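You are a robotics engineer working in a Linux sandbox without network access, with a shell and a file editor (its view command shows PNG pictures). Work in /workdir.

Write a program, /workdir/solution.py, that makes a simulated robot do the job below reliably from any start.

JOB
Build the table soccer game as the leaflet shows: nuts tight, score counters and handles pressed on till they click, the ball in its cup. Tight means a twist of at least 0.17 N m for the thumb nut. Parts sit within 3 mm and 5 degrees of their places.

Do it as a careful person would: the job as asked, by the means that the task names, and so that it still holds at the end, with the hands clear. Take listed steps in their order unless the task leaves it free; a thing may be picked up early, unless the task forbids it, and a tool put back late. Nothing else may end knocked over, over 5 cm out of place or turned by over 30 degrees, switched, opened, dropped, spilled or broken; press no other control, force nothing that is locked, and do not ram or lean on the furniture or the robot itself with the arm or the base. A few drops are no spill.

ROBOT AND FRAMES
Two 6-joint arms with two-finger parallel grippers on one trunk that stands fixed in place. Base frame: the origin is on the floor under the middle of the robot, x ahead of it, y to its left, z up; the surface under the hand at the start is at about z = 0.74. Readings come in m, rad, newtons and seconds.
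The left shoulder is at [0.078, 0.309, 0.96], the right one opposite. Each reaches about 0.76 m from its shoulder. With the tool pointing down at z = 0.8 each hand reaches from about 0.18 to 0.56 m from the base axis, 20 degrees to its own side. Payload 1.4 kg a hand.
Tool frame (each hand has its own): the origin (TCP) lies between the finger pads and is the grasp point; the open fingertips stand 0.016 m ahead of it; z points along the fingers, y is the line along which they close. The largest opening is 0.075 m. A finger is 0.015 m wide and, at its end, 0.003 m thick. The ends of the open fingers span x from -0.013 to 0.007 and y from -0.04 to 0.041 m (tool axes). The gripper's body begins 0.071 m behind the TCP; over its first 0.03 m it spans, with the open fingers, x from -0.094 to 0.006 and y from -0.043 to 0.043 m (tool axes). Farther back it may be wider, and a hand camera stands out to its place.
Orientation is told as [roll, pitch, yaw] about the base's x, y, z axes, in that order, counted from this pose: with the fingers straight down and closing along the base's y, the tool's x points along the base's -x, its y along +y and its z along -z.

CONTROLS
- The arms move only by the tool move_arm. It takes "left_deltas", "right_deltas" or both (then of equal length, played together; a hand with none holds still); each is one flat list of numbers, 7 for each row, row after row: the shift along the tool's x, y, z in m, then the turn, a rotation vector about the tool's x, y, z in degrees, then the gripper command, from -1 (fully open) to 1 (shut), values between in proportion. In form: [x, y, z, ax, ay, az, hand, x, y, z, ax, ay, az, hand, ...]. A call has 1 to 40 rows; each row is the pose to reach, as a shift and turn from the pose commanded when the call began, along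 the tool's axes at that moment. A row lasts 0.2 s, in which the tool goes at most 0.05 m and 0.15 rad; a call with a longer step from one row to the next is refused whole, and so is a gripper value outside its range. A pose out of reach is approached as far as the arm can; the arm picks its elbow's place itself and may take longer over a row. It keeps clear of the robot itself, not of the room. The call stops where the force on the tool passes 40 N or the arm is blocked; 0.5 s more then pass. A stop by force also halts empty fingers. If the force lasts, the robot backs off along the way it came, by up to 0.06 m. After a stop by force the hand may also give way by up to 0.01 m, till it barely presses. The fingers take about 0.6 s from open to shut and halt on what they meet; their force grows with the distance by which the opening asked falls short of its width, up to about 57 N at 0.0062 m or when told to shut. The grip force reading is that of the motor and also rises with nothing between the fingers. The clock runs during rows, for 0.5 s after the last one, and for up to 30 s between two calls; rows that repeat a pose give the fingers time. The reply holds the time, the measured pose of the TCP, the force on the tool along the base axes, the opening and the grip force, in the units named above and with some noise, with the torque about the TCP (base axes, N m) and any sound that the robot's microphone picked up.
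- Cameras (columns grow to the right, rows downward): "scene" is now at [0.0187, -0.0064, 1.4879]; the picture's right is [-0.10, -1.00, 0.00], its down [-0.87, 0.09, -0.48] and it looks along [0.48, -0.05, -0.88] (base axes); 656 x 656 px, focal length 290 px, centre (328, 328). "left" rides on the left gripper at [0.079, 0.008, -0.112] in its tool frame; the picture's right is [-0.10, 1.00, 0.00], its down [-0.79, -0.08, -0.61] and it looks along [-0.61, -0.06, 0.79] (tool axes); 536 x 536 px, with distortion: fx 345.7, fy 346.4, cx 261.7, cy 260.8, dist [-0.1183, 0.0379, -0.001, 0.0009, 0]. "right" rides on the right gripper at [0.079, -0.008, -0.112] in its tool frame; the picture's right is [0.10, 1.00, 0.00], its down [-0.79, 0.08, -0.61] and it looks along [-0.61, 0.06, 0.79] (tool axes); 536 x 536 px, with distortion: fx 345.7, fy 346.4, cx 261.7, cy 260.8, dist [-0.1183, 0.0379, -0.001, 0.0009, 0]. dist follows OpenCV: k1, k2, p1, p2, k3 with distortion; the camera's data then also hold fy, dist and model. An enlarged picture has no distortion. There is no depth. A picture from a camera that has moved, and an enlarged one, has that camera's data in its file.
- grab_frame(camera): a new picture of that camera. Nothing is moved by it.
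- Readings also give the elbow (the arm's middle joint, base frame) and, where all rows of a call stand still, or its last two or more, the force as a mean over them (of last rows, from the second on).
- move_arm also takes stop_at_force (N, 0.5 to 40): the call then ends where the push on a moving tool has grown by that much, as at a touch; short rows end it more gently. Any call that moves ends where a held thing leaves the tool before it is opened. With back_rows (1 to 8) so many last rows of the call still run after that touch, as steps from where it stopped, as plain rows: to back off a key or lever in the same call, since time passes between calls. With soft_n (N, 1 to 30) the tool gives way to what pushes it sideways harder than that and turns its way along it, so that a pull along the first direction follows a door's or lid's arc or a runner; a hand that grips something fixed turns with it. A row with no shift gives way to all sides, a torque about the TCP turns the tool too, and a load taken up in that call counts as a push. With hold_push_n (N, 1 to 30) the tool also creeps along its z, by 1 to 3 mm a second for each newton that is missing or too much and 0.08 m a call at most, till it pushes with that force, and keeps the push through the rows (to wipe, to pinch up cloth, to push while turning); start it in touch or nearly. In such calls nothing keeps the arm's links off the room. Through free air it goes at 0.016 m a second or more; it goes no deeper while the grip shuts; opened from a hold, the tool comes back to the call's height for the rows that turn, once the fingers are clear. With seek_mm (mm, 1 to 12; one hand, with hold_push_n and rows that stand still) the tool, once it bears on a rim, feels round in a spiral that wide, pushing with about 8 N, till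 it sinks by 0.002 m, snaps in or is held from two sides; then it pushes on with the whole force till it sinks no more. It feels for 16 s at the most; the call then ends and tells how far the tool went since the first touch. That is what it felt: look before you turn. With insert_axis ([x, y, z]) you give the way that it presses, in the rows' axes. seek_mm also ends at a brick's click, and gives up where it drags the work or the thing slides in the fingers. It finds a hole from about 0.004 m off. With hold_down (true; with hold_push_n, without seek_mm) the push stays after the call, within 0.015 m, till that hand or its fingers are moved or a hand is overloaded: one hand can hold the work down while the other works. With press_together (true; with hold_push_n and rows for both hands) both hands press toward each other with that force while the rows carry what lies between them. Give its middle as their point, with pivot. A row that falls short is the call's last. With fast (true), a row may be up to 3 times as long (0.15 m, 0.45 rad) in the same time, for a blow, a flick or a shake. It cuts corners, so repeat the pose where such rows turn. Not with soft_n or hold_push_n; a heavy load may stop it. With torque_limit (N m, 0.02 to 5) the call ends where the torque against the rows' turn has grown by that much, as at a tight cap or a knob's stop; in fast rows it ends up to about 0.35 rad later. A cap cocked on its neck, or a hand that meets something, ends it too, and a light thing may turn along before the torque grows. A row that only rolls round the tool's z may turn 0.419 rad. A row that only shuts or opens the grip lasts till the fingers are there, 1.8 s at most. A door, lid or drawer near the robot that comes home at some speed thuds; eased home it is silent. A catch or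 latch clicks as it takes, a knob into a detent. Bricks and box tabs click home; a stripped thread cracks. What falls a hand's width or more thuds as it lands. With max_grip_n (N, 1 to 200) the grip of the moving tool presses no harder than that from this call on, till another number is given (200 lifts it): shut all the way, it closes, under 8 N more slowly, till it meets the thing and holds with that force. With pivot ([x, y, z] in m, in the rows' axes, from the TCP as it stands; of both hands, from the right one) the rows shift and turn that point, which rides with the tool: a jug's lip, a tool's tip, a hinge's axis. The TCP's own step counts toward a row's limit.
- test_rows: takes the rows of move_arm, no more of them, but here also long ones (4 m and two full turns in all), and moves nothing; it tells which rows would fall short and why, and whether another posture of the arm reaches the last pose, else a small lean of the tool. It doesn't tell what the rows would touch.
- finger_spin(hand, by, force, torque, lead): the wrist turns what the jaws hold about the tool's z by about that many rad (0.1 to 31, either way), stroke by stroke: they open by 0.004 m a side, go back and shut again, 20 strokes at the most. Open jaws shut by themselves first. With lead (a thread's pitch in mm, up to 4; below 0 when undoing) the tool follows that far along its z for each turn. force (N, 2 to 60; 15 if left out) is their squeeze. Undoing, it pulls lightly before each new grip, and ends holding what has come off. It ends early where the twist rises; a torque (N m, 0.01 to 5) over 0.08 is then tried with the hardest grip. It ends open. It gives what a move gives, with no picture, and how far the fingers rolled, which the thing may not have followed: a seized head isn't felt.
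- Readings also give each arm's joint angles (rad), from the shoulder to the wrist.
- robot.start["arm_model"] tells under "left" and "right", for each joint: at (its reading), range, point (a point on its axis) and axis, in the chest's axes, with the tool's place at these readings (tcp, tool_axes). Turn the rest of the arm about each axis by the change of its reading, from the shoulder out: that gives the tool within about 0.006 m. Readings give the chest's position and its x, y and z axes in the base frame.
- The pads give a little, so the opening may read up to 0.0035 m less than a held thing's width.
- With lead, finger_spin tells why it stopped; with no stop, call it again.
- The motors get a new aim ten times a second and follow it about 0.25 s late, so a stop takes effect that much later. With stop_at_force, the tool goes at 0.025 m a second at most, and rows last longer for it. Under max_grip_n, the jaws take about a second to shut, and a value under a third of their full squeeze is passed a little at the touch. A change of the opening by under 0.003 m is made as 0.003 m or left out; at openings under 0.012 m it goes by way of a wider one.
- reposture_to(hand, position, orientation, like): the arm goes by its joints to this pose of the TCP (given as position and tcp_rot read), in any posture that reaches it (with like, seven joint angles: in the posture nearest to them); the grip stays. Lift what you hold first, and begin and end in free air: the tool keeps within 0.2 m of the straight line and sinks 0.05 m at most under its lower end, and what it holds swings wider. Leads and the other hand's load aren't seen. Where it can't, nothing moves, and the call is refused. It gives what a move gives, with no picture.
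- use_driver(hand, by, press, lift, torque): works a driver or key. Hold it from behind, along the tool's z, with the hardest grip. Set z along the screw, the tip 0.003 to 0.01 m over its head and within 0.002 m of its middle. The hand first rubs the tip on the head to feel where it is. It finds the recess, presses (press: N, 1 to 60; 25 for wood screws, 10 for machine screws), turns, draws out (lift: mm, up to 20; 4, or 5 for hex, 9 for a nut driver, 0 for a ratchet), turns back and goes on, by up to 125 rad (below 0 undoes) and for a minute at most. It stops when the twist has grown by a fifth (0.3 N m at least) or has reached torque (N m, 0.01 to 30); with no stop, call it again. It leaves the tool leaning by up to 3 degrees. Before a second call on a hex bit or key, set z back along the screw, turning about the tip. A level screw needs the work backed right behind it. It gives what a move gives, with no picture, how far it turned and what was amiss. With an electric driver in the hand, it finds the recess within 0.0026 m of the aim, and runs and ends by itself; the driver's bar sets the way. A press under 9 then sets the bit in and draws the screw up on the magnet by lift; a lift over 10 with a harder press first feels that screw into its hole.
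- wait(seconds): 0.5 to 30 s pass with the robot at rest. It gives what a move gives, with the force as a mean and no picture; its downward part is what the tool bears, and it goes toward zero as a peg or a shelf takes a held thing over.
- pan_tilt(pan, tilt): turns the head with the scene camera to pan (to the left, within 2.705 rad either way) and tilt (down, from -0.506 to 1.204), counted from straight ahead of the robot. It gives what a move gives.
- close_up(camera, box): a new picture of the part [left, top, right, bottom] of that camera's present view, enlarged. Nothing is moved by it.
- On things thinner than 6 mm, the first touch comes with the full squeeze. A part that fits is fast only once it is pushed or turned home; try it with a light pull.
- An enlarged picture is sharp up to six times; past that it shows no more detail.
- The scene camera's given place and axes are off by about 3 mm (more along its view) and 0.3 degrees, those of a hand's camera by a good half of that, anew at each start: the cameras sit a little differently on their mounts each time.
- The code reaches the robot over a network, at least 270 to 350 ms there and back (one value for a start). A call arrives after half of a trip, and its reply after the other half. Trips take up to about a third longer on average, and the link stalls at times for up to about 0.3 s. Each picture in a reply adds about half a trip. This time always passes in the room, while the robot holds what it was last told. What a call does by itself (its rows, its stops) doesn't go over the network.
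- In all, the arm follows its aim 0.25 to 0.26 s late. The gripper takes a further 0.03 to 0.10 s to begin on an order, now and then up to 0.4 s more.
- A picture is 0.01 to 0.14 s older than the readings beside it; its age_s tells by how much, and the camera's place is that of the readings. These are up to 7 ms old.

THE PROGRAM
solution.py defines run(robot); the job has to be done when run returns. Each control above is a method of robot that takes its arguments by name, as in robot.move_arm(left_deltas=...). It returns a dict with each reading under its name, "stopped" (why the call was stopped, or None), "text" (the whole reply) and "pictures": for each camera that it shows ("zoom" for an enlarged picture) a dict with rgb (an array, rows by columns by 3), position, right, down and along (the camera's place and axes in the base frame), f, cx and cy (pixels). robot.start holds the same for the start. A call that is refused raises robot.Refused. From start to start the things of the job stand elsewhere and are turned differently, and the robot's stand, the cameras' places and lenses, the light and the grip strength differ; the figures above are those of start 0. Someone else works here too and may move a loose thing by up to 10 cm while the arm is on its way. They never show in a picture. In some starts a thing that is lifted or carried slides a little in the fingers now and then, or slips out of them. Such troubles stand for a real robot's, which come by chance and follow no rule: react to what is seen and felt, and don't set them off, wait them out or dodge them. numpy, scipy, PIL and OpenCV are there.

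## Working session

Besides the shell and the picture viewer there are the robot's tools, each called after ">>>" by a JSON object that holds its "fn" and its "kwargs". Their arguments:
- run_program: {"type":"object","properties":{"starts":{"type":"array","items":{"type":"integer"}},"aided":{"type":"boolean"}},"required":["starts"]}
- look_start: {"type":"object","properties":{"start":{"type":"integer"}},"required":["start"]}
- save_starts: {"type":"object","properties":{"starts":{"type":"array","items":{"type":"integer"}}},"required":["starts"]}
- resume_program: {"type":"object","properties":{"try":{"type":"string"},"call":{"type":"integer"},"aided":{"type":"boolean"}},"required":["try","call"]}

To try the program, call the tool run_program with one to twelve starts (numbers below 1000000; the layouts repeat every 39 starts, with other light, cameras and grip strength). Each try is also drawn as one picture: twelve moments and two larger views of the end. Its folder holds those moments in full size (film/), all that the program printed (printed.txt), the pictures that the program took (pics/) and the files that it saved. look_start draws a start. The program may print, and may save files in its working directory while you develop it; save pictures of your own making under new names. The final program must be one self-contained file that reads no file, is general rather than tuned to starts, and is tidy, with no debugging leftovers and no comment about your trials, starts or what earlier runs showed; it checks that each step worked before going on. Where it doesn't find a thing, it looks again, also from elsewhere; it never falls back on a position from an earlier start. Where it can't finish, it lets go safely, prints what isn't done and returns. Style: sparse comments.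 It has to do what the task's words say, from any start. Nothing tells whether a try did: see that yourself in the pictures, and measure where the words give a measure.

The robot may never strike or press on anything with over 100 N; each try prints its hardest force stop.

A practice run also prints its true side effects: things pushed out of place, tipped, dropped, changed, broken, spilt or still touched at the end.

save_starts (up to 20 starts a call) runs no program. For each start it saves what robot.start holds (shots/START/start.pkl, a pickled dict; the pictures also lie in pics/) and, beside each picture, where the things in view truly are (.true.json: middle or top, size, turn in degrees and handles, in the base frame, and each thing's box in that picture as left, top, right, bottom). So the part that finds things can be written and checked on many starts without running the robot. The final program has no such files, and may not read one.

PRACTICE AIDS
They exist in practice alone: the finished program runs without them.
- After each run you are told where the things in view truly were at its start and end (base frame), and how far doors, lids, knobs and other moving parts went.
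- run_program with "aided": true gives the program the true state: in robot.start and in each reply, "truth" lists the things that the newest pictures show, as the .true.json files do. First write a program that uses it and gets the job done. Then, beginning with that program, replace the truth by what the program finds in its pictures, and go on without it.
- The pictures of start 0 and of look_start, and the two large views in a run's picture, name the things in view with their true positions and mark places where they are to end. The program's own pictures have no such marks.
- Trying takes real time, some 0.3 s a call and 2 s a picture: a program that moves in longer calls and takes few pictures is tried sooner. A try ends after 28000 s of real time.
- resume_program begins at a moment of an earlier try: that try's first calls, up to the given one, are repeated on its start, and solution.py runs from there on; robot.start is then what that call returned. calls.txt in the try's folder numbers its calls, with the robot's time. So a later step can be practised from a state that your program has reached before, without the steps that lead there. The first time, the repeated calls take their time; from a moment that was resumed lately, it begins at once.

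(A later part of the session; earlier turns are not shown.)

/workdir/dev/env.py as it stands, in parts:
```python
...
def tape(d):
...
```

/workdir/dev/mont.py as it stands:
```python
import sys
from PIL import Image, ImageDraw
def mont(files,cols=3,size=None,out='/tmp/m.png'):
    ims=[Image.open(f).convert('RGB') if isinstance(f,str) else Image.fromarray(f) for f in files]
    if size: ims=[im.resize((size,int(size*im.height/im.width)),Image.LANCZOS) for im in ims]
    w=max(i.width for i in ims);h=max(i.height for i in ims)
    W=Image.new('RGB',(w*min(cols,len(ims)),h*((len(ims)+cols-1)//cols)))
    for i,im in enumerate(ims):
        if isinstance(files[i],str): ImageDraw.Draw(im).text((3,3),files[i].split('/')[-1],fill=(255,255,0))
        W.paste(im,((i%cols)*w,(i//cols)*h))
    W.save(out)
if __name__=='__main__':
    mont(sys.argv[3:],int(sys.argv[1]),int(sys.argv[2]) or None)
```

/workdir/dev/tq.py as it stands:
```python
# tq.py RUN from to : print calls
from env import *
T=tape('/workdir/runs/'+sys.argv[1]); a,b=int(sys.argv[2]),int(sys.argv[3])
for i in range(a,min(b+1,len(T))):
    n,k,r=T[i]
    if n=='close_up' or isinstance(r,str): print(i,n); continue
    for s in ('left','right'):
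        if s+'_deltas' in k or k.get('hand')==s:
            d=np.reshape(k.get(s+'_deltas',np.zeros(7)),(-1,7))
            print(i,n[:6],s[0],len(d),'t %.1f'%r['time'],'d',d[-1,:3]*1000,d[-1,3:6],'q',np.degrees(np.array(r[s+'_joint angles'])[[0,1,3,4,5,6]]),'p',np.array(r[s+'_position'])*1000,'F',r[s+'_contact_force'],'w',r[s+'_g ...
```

```bash
cd /workdir/dev; export OMP_NUM_THREADS=1; python3 tq.py 040_start8 385 392 | cut -c1-220; python3 - <<'E'
from env import *
T=tape('/workdir/runs/040_start8')
n,k,r=T[388]; d=np.reshape(k['left_deltas'],(-1,7)); print(len(d)); print(r['text'][:900]); print(r.get('heard'))
import collections
for s in (0,1,8,15):
    T=tape(f'/workdir/runs/040_start{s}')
    print(s,[(i,r['heard']) for i,(n,k,r) in enumerate(T) if isinstance(r,dict) and r.get('heard')][:12])
E
```

```text
385 move_a l 23 t 817.8 d [-0.37  2.57 15.36] [ 0.01 -0.01 -0.37] q [17.82 50.82 84.22 46.01 89.9   3.61] p [432.1 177.4 756. ] F [-0.8, -0.7, 3.5] w 0.0351 
386 move_a l 1 t 818.8 d [-0.9  -1.53 -3.32] [ 0.17 -0.29  0.35] q [17.82 50.82 84.22 46.01 89.9   3.61] p [432.2 177.2 756.4] F [0.3, -1.7, -0.5] w 0.0169 {'max_grip_n': 57}
387 move_a l 1 t 819.8 d [0. 0. 0.] [0. 0. 0.] q [17.82 50.82 84.22 46.01 89.9   3.61] p [432.1 177.1 756.2] F [-0.6, 0.0, 1.0] w 0.0169 
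388 move_a l 26 t 825.2 d [169.56  74.49 -17.  ] [ 0.67  0.69 74.49] q [ 13.01  14.21 140.49  27.22  90.13 -75.29] p [288.5 291.  780.4] F [0.7, 0.5, 0.8] w 0.0 
389 move_a l 1 t 826.2 d [0. 0. 0.] [0. 0. 0.] q [ 13.01  14.21 140.37  27.27  90.13 -75.29] p [288.5 291.3 780.5] F [0.3, -0.7, -0.4] w 0.0 
390 move_a l 1 t 827.2 d [0. 0. 0.] [0. 0. 0.] q [ 13.01  14.21 140.37  27.27  90.13 -75.29] p [288.5 291.3 780.5] F [0.2, 0.4, -0.1] w 0.0 
391 move_a l 1 t 828.2 d [ 0.15  0.   -0.05] [-0. -0.  0.] q [ 13.01  14.21 140.37  27.27  90.13 -75.29] p [288.5 291.3 780.5] F [0.0, -0.2, 0.0] w 0.0 
392 move_a l 1 t 829.2 d [0. 0. 0.] [0. 0. 0.] q [ 13.01  14.21 140.37  27.27  90.13 -75.29] p [288.5 291.3 780.5] F [0.1, 0.1, -1.0] w 0.0 
26
time: 825.2
left_position: [0.2885, 0.291, 0.7804]
left_tcp_rot: [-0.031, 0.009, -1.541]
left_contact_force: [0.7, 0.5, 0.8]
left_ft_torque: [0.0, 0.04, 0.0]
left_grip_width: 0.0
left_grasp_force: 43.8
left_joint angles: [0.227, 0.248, 0.0, 2.452, 0.475, 1.573, -1.314]
left_elbow: [0.1429, 0.2811, 1.2159]
right_position: [0.2753, -0.4229, 0.9734]
right_tcp_rot: [-0.053, 0.03, -0.054]
right_contact_force: [0.8, 0.2, 0.5]
right_ft_torque: [-0.02, -0.02, -0.03]
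right_grip_width: 0.0341
right_grasp_force: 0.0
right_joint angles: [-0.417, 0.068, 0.0, 1.787, 1.295, 1.63, -0.363]
right_elbow: [0.0949, -0.3149, 1.2231]
left joints allow a turn about the tool's z of: [0.698, -3.665]
chest position: [0.0, 0.0002, 0.9599]
chest axes: [[1.0, 0.0, 0.0], [0.0, 1.0, 0.0], [0.0, 0.0, 1.0]]
stopped in row 24 (left hand): the held thing left the tool; the commanded pose is now the measured one
None
0 []
1 []
8 []
15 []
```

View /workdir/runs/040_start1/film.png

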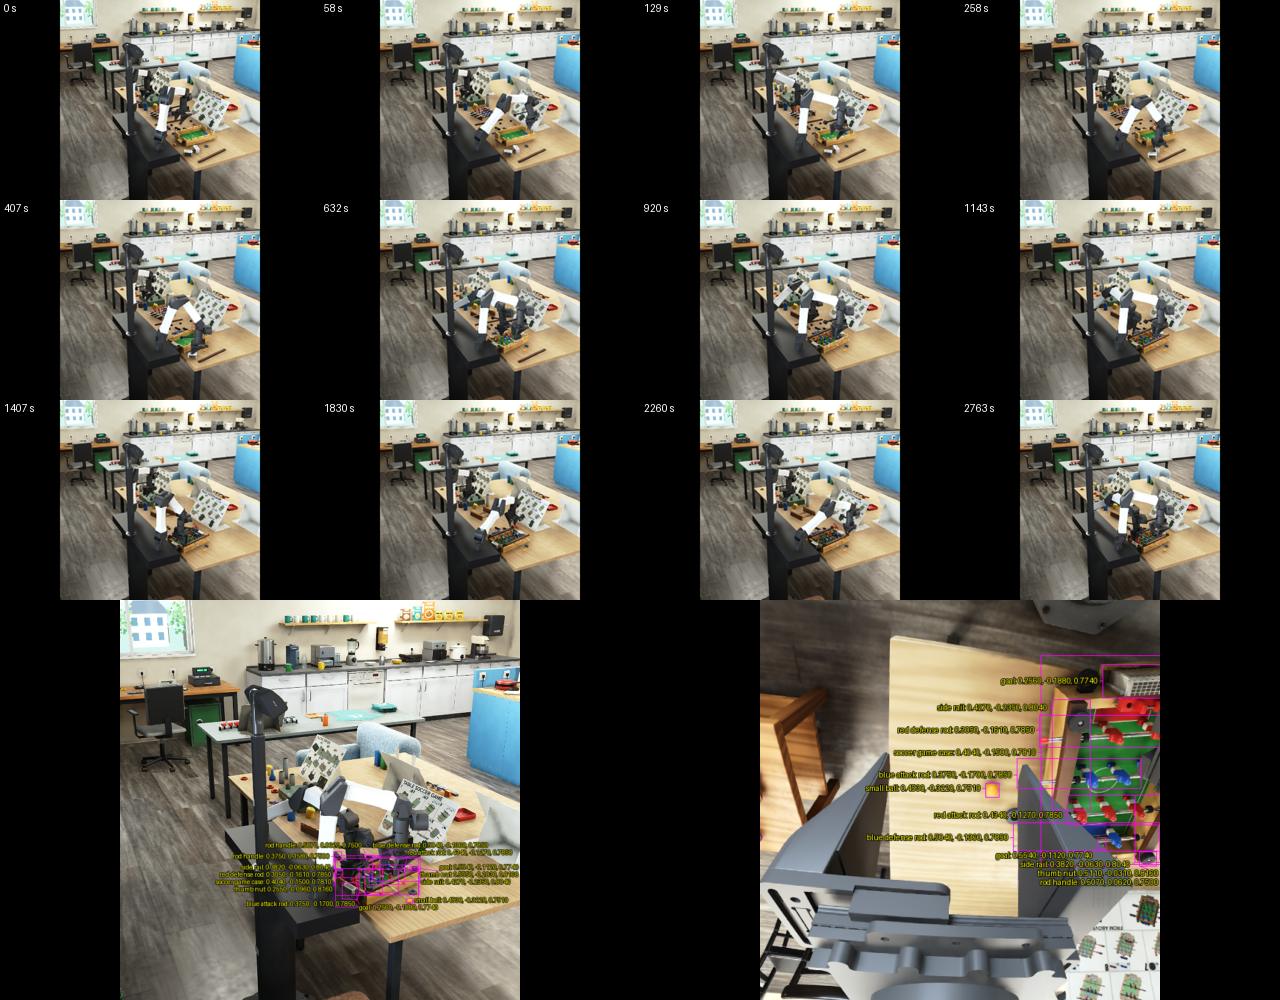

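```bash
cd /workdir; grep -h "found ring" runs/0{2,3,4}*/log.txt | awk '{print $5,$6,$7}' | sort | uniq -c | sort -k2 | head -40; ls runs | wc -l; cp -r src /tmp/src_before8; cat src/c_parts.py | head -3
```

```text
      1 [ 461.03 -315.93]
      1 [ 461.47 -315.71]
      1 [ 461.56 -315.44]
      1 [ 500.32 -368.03]
      1 [ 500.48 -367.84]
      1 [ 501.87 -288.67]
      1 [ 501.89 -288.76]
      1 [ 513.37 -365.61]
      1 [ 513.57 -365.56]
60


@functools.lru_cache(None)
```

```bash
cd /workdir; ls; wc -l src/*
```

```text
dev
pics
runs
shots
solution.py
src
start0
    70 src/a_base.py
    48 src/a_kin.py
    87 src/b_solid.py
    76 src/c_parts.py
    65 src/c_tints.py
   124 src/c_types.py
   203 src/d_fit.py
   277 src/e_arm.py
    80 src/f_calib.py
    77 src/g_find.py
   265 src/h_scene.py
   195 src/i_plan.py
   306 src/j_hands.py
   344 src/k_job.py
  2217 total
--- context 8
Real time: ~1 s per sim s early, ~2.2 s late (more contacts); a full job ~100+ min. Files >40MB lost on restart. Run 040 = first full-pipeline batch.
```

```bash
cd /workdir; cat src/a_base.py src/a_kin.py src/b_solid.py
```

```text
"""Builds the table soccer game with two arms, guided by the hand cameras."""
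import functools
import itertools

import cv2
import numpy as np
from scipy.spatial.transform import Rotation

MM = 1e-3
TABLE = 0.74
X, Y, Z = np.eye(3)
DOWN = np.diag([-1.0, 1.0, -1.0])
norm = np.linalg.norm
rad = np.radians


# ---------------------------------------------------------------- frames

def turn(w):
    return cv2.Rodrigues(np.asarray(w, float))[0]


def rotvec(R):
    return Rotation.from_matrix(R).as_rotvec()


def frame(p=(0, 0, 0), R=None):
    T = np.eye(4)
    T[:3, 3] = p
    if R is not None:
        T[:3, :3] = R
    return T


def flat(x, y, yaw, z=TABLE):
    return frame((x, y, z), turn(Z * yaw))


def inv(T):
    return frame(-T[:3, :3].T @ T[:3, 3], T[:3, :3].T)


def put(T, P):
    return np.asarray(P, float) @ T[:3, :3].T + T[:3, 3]


def shifted(T, d):
    return frame(T[:3, 3] + d, T[:3, :3])


def nudge(T, v):
    return T @ frame(v[:3], turn(v[3:]))


def gap(A, B):
    """The shift and turn, in A's axes, that lead from A to B."""
    D = inv(A) @ B
    return np.r_[D[:3, 3], rotvec(D[:3, :3])]


def yaw_of(T):
    return np.arctan2(T[1, 0], T[0, 0])


def wrap(a):
    return (a + np.pi) % (2 * np.pi) - np.pi


def unit(v):
    return v / np.maximum(norm(v, axis=-1, keepdims=True), 1e-12)


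# ---------------------------------------------------------------- arm geometry

BASE = {"left": np.array([0.06, 0.3, 0.96]), "right": np.array([0.06, -0.3, 0.96])}
SHOULDER, UPPER, FORE, BEND, WRIST = 0.02, 0.264, 0.2522, 0.24, 0.0738
HAND = np.array([0.0443, 0.0, 0.1664])
LOW = np.array([-2.5, -1.53, BEND, -1.535, -1.535, -2.059])
HIGH = np.array([2.5, 2.05, 3.05, 1.535, 1.535, 2.059])


def joints(side, T):
    """Joint angles for tool poses; the elbow's falls below its limit where they are out of reach."""
    R = T[..., :3, :3]
    d = T[..., :3, 3] - R @ HAND - BASE[side]
    a = np.arctan2(d[..., 1], d[..., 0])
    ca, sa = np.cos(a)[..., None], np.sin(a)[..., None]
    R = R @ DOWN
    m0, m1, m2 = ca * R[..., 0, :] + sa * R[..., 1, :], ca * R[..., 1, :] - sa * R[..., 0, :], R[..., 2, :]
    pitch = np.arctan2(m0[..., 2], m2[..., 2])
    r = np.hypot(d[..., 0], d[..., 1]) - SHOULDER + WRIST * np.sin(pitch)
    z = d[..., 2] + WRIST * np.cos(pitch)
    k = (r * r + z * z - UPPER ** 2 - FORE ** 2) / (2 * UPPER * FORE)
    e = np.arccos(np.clip(k, -1, 1))
    lift = np.arctan2(r, z) - np.arctan2(FORE * np.sin(e), UPPER + FORE * np.cos(e))
    return np.stack([a, lift, e + BEND - np.maximum(k - 1, 0), np.pi + pitch - lift - e - BEND,
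                     -np.arcsin(np.clip(m1[..., 2], -1, 1)), np.arctan2(m1[..., 0], m1[..., 1])], -1)


def links(side, q):
    """The joints' axes and places, and the tool's pose."""
    A = turn(Z * q[0])
    out, across = A[:, 0], A[:, 1]
    shoulder = BASE[side] + SHOULDER * out
    elbow = shoulder + UPPER * (np.sin(q[1]) * out + np.cos(q[1]) * Z)
    fore = q[1] + q[2] - BEND
    wrist = elbow + FORE * (np.sin(fore) * out + np.cos(fore) * Z)
    P = A @ turn(Y * (q[1] + q[2] + q[3] - np.pi))
    centre = wrist - WRIST * P[:, 2]
    R = P @ turn(X * q[4]) @ turn(Z * q[5]) @ DOWN
    axes = np.array([Z, across, across, across, P[:, 0], -R[:, 2]])
    return axes, np.array([BASE[side], shoulder, elbow, wrist, centre, centre]), frame(centre + R @ HAND, R)


def weight_torques(axes, at, T):
    masses = [(1, 1.2, (at[1] + at[2]) / 2), (2, 1.0, (at[2] + at[3]) / 2), (3, 0.8, (at[3] + at[4]) / 2),
              (5, 0.8, put(T, (-0.04, 0, -0.11)))]
    return sum(np.sum(np.cross(p - at, -9.8 * m * Z) * axes, 1) * (np.arange(6) <= i) for i, m, p in masses)


# ---------------------------------------------------------------- solid models (dimensions in mm)

def box(x0, x1, y0, y1, z0, z1):
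    return np.array([[(x0, y0, z), (x1, y0, z), (x1, y1, z), (x0, y1, z)] for z in (z0, z1)], float)


def lathe(profile, at=(0, 0, 0), axis=2, sides=16):
    """A convex body of revolution from (height, radius) pairs."""
    a = (np.arange(sides) + 0.5) * 2 * np.pi / sides
    rings = np.array([np.c_[r * np.cos(a), r * np.sin(a), np.full(sides, h)] for h, r in profile])
    return np.roll(rings, axis - 2, axis=2) + at


def circle(r, at=(0, 0, 0), axis=2, sides=24):
    ring = lathe([(0, r)], at, axis, sides)[0]
    return list(zip(ring, np.roll(ring, -1, 0)))


def outline(*corners):
    return list(zip(corners[:-1], corners[1:]))


class Body:
    """Convex solids, with sample points on their edges and on marks drawn on them."""

    def __init__(self, solids, marks=(), stripes=(), step=4.0):
        self.solids = [np.asarray(s, float) * MM for s in solids]
        planes, self.first, edges = [], [], []
        for s in self.solids:
            mid, nxt = s.mean((0, 1)), np.roll(s, -1, 1)
            side = unit(np.cross(nxt[1:] - s[:-1], s[1:] - nxt[:-1]))
            side *= np.sign(np.sum(side * (s[:-1] + nxt[1:] - 2 * mid), -1))[..., None]
            caps = [unit(np.cross(r[1] - r[0], r[2] - r[0])) for r in (s[0], s[-1])]
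            caps = [n * np.sign(n @ (r[0] - mid)) for n, r in zip(caps, (s[0], s[-1]))]
            normals = np.r_[side.reshape(-1, 3), caps]
            self.first.append(sum(map(len, planes)))
            planes.append(np.c_[normals, -(s.reshape(-1, 3) @ normals.T).max(0)])
            bands = [np.tile(caps[0], (s.shape[1], 1)), *side, np.tile(caps[1], (s.shape[1], 1))]
            for i, ring in enumerate(s):
                edges += zip(ring, nxt[i], bands[i], bands[i + 1], itertools.repeat(0))
                if i:
                    edges += zip(s[i - 1], ring, bands[i], np.roll(bands[i], 1, 0), itertools.repeat(0))
        self.planes = np.concatenate(planes)
        for kind, lines in ((1, marks), (2, stripes)):
            edges += [(np.array(a) * MM, np.array(b) * MM, Z, Z, kind) for a, b in lines]
        rows = []
        for a, b, n1, n2, kind in edges:
            n = int(norm(b - a) / (step * MM) + 0.613) or 1
            rows += [np.r_[a + (b - a) * (i + 0.5) / n, unit(b - a), n1, n2, kind, norm(b - a) / n]
                     for i in range(n)]
        rows = np.array(rows)
        p, n1, n2 = rows[:, :3], rows[:, 6:9], rows[:, 9:12]
        covered = self.inside(p + (n1 - n2) * 2e-4) != self.inside(p + (n2 - n1) * 2e-4)
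        buried = self.inside(p + (n1 + n2) * 2e-4)
        square = np.abs(np.sum(n1 * n2, 1)) < 0.1
        rows = rows[(rows[:, 12] > 0) | ~(buried | (covered & square))]
        self.p, self.dir, self.n1, self.n2 = (rows[:, i:i + 3] for i in (0, 3, 6, 9))
        self.kind, self.length = rows[:, 12].astype(int), rows[:, 13]
        self.sharp = np.sum(self.n1 * self.n2, 1) < 0.3
        self.corners = np.concatenate([s.reshape(-1, 3) for s in self.solids])
        self.low, self.high = self.corners.min(0), self.corners.max(0)

    def distance(self, P):
        """A lower bound of each point's distance from the body; negative inside."""
        s = P @ self.planes[:, :3].T + self.planes[:, 3]
        return np.maximum.reduceat(s, self.first, 1).min(1)

    def inside(self, P):
        return self.distance(P) < 0

    def hides(self, P, eye, grow):
        sp = (P @ self.planes[:, :3].T + (self.planes[:, 3] - grow)).astype(np.float32)
        se = (self.planes[:, :3] @ eye + self.planes[:, 3] - grow).astype(np.float32)
        t = sp / (sp - se + 1e-12)
        enter = np.where(sp > 0, np.where(se > 0, 2, t), 0)
        leave = np.where((se > 0) & (sp <= 0), t, 1)
        return (np.maximum.reduceat(enter, self.first, 1) < np.minimum.reduceat(leave, self.first, 1)).any(1)

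    def seen(self, eye):
        """The samples that form a visible edge from this eye point, and which of them are outlines."""
        v = eye - self.p
        f1, f2 = np.sum(v * self.n1, 1) > 0, np.sum(v * self.n2, 1) > 0
        i = np.flatnonzero((f1 != f2) | (self.sharp & f1) | (self.kind > 0))
        i = i[~self.hides(self.p[i], eye, -0.15 * MM)]
        return i, (f1 != f2)[i]
```

```bash
cd /workdir; cat src/c_parts.py src/c_tints.py src/c_types.py
```

```text
@functools.lru_cache(None)
def hand_at(width, camera=True):
    """Fingers, gripper body and camera in the tool's frame, at this opening."""
    solids = [box(-96, 6, -45, 45, -100, -62), box(-78, -10, -34, 34, -240, -100)]
    solids += [box(-10, 98, -24, 24, -134, -98)] * camera
    for s in (1, -1):
        def ring(z, x0, x1, thick):
            inner, outer = s * width / 2, s * (width / 2 + thick)
            return [(x0, inner, z), (x1, inner, z), (x1, outer, z), (x0, outer, z)]
        solids += [[ring(16, -12, 2, 3), ring(-25, -52, 4, 16)],
                   [ring(-25, -52, 4, 16), ring(-48, -96, 5, 26), ring(-71, -96, 6, 26)]]
    return Body(solids, step=10)


def sphere(r, at, sides=16):
    return lathe([(r * np.sin(a), r * np.cos(a)) for a in np.linspace(-1.35, 1.35, sides // 2)], at, sides=sides)


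def slotted_wall(span, slots, bottom, top):
    cuts = [-span] + [x + e * 3.8 for x in slots for e in (-1, 1)] + [span]
    return [box(-span, span, 83, 95, 0, bottom)] + [box(a, b, 83, 95, bottom, top) for a, b in zip(cuts[::2], cuts[1::2])]


def mirrored(solids, *axes):
    for axis in axes:
        solids = solids + [np.asarray(s) * (1 - 2 * np.eye(3)[axis]) for s in solids]
    return solids


FEET = 4
SLOTS = (-100, -34, 34, 100)
CUP = (-163.8, -68)
MEN = {2: (-28, 28), 3: (-46, 0, 46)}


def case_body():
    z = 10.2
    solids = [box(-150, 150, -83, 83, 0, 10), lathe([(28, 12.8), (35.7, 12.8)], (*CUP, 0))]
    solids += mirrored(slotted_wall(150, SLOTS, 47, 54), 1)
    solids += mirrored([box(150, 172.5, -40, 40, 0, 10), box(172.5, 175.5, -40, 40, 0, 17.5)], 0)
    solids += mirrored([box(138, 150, 31, 83, 0, 54), lathe([(54, 3), (76.5, 3), (78, 2)], (132, 89, 0), sides=12),
                        lathe([(54, 2.3), (62, 1.5)], (144, 42, 0), sides=12)], 0, 1)
    marks = circle(7.9, (*CUP, 35.7))
    stripes = outline((132, 76.7, z), (-132, 76.7, z), (-132, -76.7, z), (132, -76.7, z), (132, 76.7, z))
    stripes += [((0, -76.7, z), (0, 76.7, z))] + circle(24.4, (0, 0, z), sides=48)
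    for s in (1, -1):
        stripes += outline((s * 132, 39.5, z), (s * 99.9, 39.5, z), (s * 99.9, -39.5, z), (s * 132, -39.5, z))
        marks += [((s * 138, -83, z), (s * 138, 83, z)), ((-138, s * 83, z), (138, s * 83, z))]
    feet = box(-100, 100, -60, 60, 0, FEET)
    return Body([s + Z * FEET for s in solids] + [feet], marks + Z * FEET, stripes + Z * FEET)


def goal_body():
    solids = [box(12, 15, -27.2, 27.2, 0, 40), box(-15, 12, -27.2, 27.2, 37, 40), box(-15, -12, -27.2, 27.2, 30, 37)]
    solids += mirrored([box(-15, 15, 27.2, 30, 0, 40), box(-2, 1.2, 30, 36, 0, 40)], 1)
    net = outline(*[(x, y, 40.2) for x, y in ((-9.6, 22.8), (9.6, 22.8), (9.6, -22.8), (-9.6, -22.8), (-9.6, 22.8))])
    return Body([s - [0, 0, 20] for s in solids], np.array(net) - [0, 0, 20], step=3)


def rod_solids(men):
    """The coloured solids and the others; the bare end points along y."""
    painted = [lathe([(-122, 4), (-113, 4)], axis=1, sides=12)]
    plain = [lathe([(-113, 3), (149.5, 3)], axis=1, sides=12)] + mirrored([lathe([(63, 6), (69, 6)], axis=1, sides=12)], 1)
    for y in MEN[men]:
        painted += [box(-4.9, 4.9, y - 7.3, y + 7.3, -11.7, 6.9), sphere(5, (0, y, 13), 10),
                    box(-3.7, 3.7, y - 5.6, y + 5.6, -35.6, -30)]
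        plain += [box(-3.8, 3.8, y - 5.5, y + 5.5, -30, -11.7)]
    return painted, plain


def counter_solids():
    painted = [box(-6.9, 6.9, -49.9, 49.9, 0, 9.8)] + mirrored([box(-4.7, 4.7, 31.3, 35.4, 9.8, 24)], 1)
    beads = [lathe([(-3, 4.6), (-1.5, 5.9), (1.5, 5.9), (3, 4.6)], (0, 7.5 * i, 17.5), 1, 10) for i in range(-2, 3)]
    return painted + beads[::2], beads[1::2]
# ---------------------------------------------------------------- colours, each from 0 to 1

WOOD = np.float32([170, 141, 109])


def above(x, level, soft):
    return np.clip((x - level) / soft + 0.5, 0, 1)


def below(x, level, soft):
    return above(level, x, soft)


def ratios(c):
    r, g, b = np.moveaxis(np.float32(c) + 6, -1, 0)
    return np.log(r / g), np.log(g / b), np.maximum(np.maximum(r, g), b) - 6


def green(c):
    rg, gb, light = ratios(c)
    return below(rg, -0.2, 0.1) * above(gb, 0.1, 0.1) * above(light, 35, 10)


def red(c):
    rg, gb, light = ratios(c)
    return above(rg, 0.65, 0.2) * above(rg - 2 * gb, 0.2, 0.2) * above(light, 55, 20)


def blue(c):
    rg, gb, light = ratios(c)
    return below(rg + gb, -0.4, 0.2) * below(gb, -0.2, 0.1) * above(light, 45, 20)


def dark(c):
    rg, gb, light = ratios(c)
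    grey = below(np.abs(rg + gb), 0.3, 0.15) * below(np.abs(rg), 0.2, 0.1)
    return np.maximum(grey * below(light, 120, 30), below(light, 40, 16) * below(np.abs(rg), 0.3, 0.1))


def white(c):
    rg, gb, light = ratios(c)
    return above(light, 115, 40) * below(np.abs(rg + gb), 0.26, 0.12) * below(np.abs(rg), 0.17, 0.08)


def brown(c):
    rg, gb, light = ratios(c)
    return above(rg - gb, 0.03, 0.07) * above(rg, 0.18, 0.08) * below(rg, 0.7, 0.2) * below(light, 148, 24)


def orange(c):
    rg, gb, light = ratios(c)
    return above(gb, 0.65, 0.25) * above(rg, 0.2, 0.1) * above(light, 120, 40)


def wood(c):
    rg, gb, light = ratios(c)
    hue = below(np.abs(rg - 0.17), 0.2, 0.05) * below(np.abs(gb - 0.24), 0.23, 0.05) * above(gb - rg, -0.06, 0.04)
    return hue * above(light, 85, 20)


def bare(raw, levelled):
    (rg, gb, light), (raw_rg, raw_gb, raw_light) = ratios(levelled), ratios(raw)
    return (np.abs(rg - 0.2) < 0.1) & (np.abs(gb - 0.28) < 0.15) & (light > 115) & (raw_rg + raw_gb > 0.23) & (raw_light > 90)




# ---------------------------------------------------------------- kinds of things

CELL, CORNER, GRID = 0.0025, np.array([0.1, -0.7]), (300, 570)
CELLS = np.stack(np.meshgrid(*map(np.arange, GRID), indexing="ij"), -1) * CELL + CORNER
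GROUND = np.dstack([CELLS, np.full(GRID, TABLE)])
HALF = {axis: turn(np.pi * v) for axis, v in zip("xyz", (X, Y, Z))}


TILTS = (-45, -35, -25, -15, -7, 0, 7, 15, 22, 28, 33)


def grasps(point, across, width, bite=4.0, cost=0.0, down=-Z, tilts=TILTS):
    """Tool poses in a body's frame that pinch it at a point, leaning away from the camera by each tilt."""
    found = []
    for y, tilt in itertools.product((across, -across), rad(tilts)):
        R = np.transpose([np.cross(y, down), y, down]) @ turn(Y * tilt)
        tip = np.array([-5 - 7 * np.clip(tilt / 0.5, -1, 1), 0, 16])
        sink = bite - (7 - abs(tip[0] + 5)) * abs(np.sin(tilt))
        found.append((frame((np.array(point) + down * sink - R @ tip) * MM, R), width * MM, cost))
    return found


def all_round(width, bite):
    return [g for a in range(0, 180, 15) for g in grasps((0, 0, 0), turn(Z * rad(a))[:, 0], width, bite)]


class Kind:
    """A body, its coloured patches, the ways it can lie and be gripped, and the turns that leave it the same."""

    def __init__(self, name, body, patches, rests=((0, 0, 0),), twins=(), yaws=24, grips=(), squeeze=30, poises=((0, 0, 0),)):
        self.name, self.body, self.yaws, self.squeeze = name, body, yaws, squeeze
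        self.patches = [(tint, body.solids if solids is None else [s * MM for s in solids]) for tint, solids in patches]
        self.tint = self.patches[0][0] if patches[0][1] is None else None
        mixes = [np.random.default_rng(0).dirichlet(np.full(s.size // 3, 6 / s.size), 200 // len(self.patches[0][1]))
                 @ s.reshape(-1, 3) for s in self.patches[0][1]]
        self.dots = np.concatenate(mixes)
        self.twins = [np.eye(4)] + [frame(R=R) for R in twins]
        self.rests, self.poises = ([frame(Z * -(body.corners @ turn(rad(w))[2]).min(), turn(rad(w))) for w in turns]
                                   for turns in (rests, poises))
        self.radius = norm(body.corners, axis=1).max()
        grips = [g for g in grips if hand_at(round(g[1] / MM) + 1).distance(put(inv(g[0]), body.p)).min() > 0]
        self.grasps, self.widths, self.costs = (np.array([g[i] for g in grips]) for i in range(3))

    def settled(self, T):
        """The nearest pose in which it lies on the table."""
        rest = max((rest @ S for rest in self.rests for S in self.twins), key=lambda rest: rest[2, :3] @ T[2, :3])
        R = T[:3, :3] @ rest[:3, :3].T
        return flat(*T[:2, 3], np.arctan2(R[1, 0] - R[0, 1], R[0, 0] + R[1, 1])) @ rest

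    def headings(self, rest):
        up = self.rests[rest][2, :3]
        repeats = sum(np.allclose(S[:3, :3] @ up, up) for S in self.twins)
        return np.arange(max(self.yaws // repeats, 1)) * 2 * np.pi / self.yaws

    @functools.lru_cache(600)
    def stencils(self, rest, yaw):
        """For each colour: its height, and weights that favour it on the body and not beside it."""
        T, half, result = flat(0, 0, yaw, 0) @ self.rests[rest], int(self.radius / CELL) + 5, []
        for tint, solids in self.patches:
            mask, solids = np.zeros((2 * half + 1,) * 2, np.uint8), [put(T, s.reshape(-1, 3)) for s in solids]
            for s in solids:
                cv2.fillConvexPoly(mask, cv2.convexHull(np.int32((s[:, 1::-1] / CELL + half) * 8)), 1, shift=3)
            band = cv2.dilate(mask, np.ones((7, 7))) - cv2.dilate(mask, np.ones((3, 3)))
            level = 0.75 * np.median([s[:, 2].max() for s in solids]) + 0.25 * min(s[:, 2].min() for s in solids)
            result.append((tint, round(level / 0.005) * 0.005, np.float32(mask / mask.sum() - 0.8 * band / band.sum()) / len(self.patches)))
        return result


def rod_kind(team, men):
    painted, plain = rod_solids(men)
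    grips = [g for y in MEN[men] for g in grasps((0, y, 0), X, 10, 4, abs(y - 10) / 100)] + grasps((0, 120, 0), X, 6, 4, 1.2)
    return Kind(f"{team.__name__} {'attack' if men == 3 else 'defense'} rod", Body(painted + plain),
                [(team, painted)], [(0, 86, 0), (0, -86, 0)], yaws=60, grips=grips)


def counter_kind(team):
    painted, plain = counter_solids()
    grips = grasps((0, 0, 6), X, 13.8, 3.5)
    grips += [g for y in (-33, 0, 33) for g in grasps((0, y, 11.8), Z, 23.7, 4, abs(y) / 100, X)]
    for T, width, cost in grasps((0, 0, 0), Y, 70.8, 0, 1.5, X, (-45, -38, -30, 30, 38, 45)):
        tips = put(T, np.array([(-12, 0, 16), (2, 0, 16)]) * MM)
        if T[2, 2] < 0:
            grips.append((shifted(T, [4 * MM - tips[:, 0].max(), 0, 12.5 * MM - tips[:, 2].min()]), width, cost))
    body = Body(painted + plain, [e for y in (42, -42) for z in (-0.1, 9.9) for e in circle(3.1, (0, y, z))], step=3)
    return Kind(f"{team.__name__} score counter", body, [(team, painted)], [(0, 90, 0), (0, 0, 0)], [HALF["z"]], 48, grips, 50,
                [(0, lean, 0) for lean in (0, 90, 12, 20, 27)])


def rack_kinds():
    walls = mirrored(slotted_wall(90, RACKED, 42, 49), 1) + mirrored([box(31, 40, -83, 83, 0, 7)], 0)
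    rods = [[[s + [x, 0, 45] for s in group] for group in rod_solids(men)] for x, men in zip(RACKED, (3, 2, 2, 3))]
    full = Body(walls + [s for rod in rods for group in rod for s in group], step=5)
    patches = [(blue, rods[0][0] + rods[1][0]), (red, rods[2][0] + rods[3][0])]
    return Kind("rack", Body(walls), patches), Kind("rack", full, patches, yaws=60)


RACKED = (-67.5, -22.5, 22.5, 67.5)
SPUN = [turn(Z * rad(a)) for a in range(15, 360, 15)]
RACK, FULL_RACK = rack_kinds()
CASE = Kind("case", case_body(), [(green, [box(-138, 138, -83, 83, 13, 14)]), (red, [box(-132, -100, -39, 39, 13, 14)]),
                                  (blue, [box(100, 132, -39, 39, 13, 14)])], yaws=60, squeeze=57,
            grips=[g for x in (-67, 0, 67) for y in (-89, 89) for g in grasps((x, y, 34), Y, 15, 8, abs(x) / 200)])
GOAL = Kind("goal", goal_body(), [(white, None)], [(0, 0, 0), (0, 90, 0), (0, -90, 0), (180, 0, 0)],
            grips=grasps((0, 0, 12), X, 30, 6), squeeze=20)
RODS = [rod_kind(blue, 3), rod_kind(blue, 2), rod_kind(red, 2), rod_kind(red, 3)]
RAIL = Kind("side rail", Body([box(-150, 150, -9, 9, -6, 6)],
                              [e for x in (132, -132) for z in (6.05, -6.05) for e in circle(3.7, (x, 0, z))]),
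            [(brown, None)], [(0, 0, 0), (90, 0, 0)], HALF.values(), 90, squeeze=57,
            grips=[g for x in (-105, -70, -35, 0, 35, 70, 105) for g in grasps((x, 0, 0), Y, 18, 4, (x / 100) ** 2)])
NUT = Kind("thumb nut", Body([lathe([(-6, 11.6), (-5, 12.3), (4.5, 12.3), (6, 11)], sides=24)],
                             circle(3.35, (0, 0, 6.05)) + circle(3.35, (0, 0, -6.05)), step=2),
           [(dark, None)], twins=SPUN, yaws=1, grips=all_round(24.6, 3.5))
RING = Kind("ring", Body([lathe([(-5, 16.5), (5, 16.5)], sides=24)], circle(8, (0, 0, 5.05)), step=2), [(dark, None)], yaws=1)
HANDLE = Kind("handle", Body([lathe([(-31, 8.6), (-27.7, 10.84), (27.7, 10.84), (31, 8.6)], axis=1, sides=8)],
                             circle(3.1, (0, -31.05, 0), 1), step=2),
              [(dark, None)], squeeze=57, grips=grasps((0, 0, 0), X, 20, 7) + grasps((0, 0, 0), Y, 62, 7, 0.6))
COUNTERS = [counter_kind(red), counter_kind(blue)]
BALL = Kind("ball", Body([sphere(11.1, (0, 0, 0), 24)], step=2), [(orange, None)], twins=SPUN, yaws=1,
            grips=all_round(22, 5), squeeze=15)
LOOSE = {GOAL: 2, RAIL: 2, HANDLE: 4, NUT: 4, RING: 1, BALL: 1, COUNTERS[0]: 1, COUNTERS[1]: 1}
```

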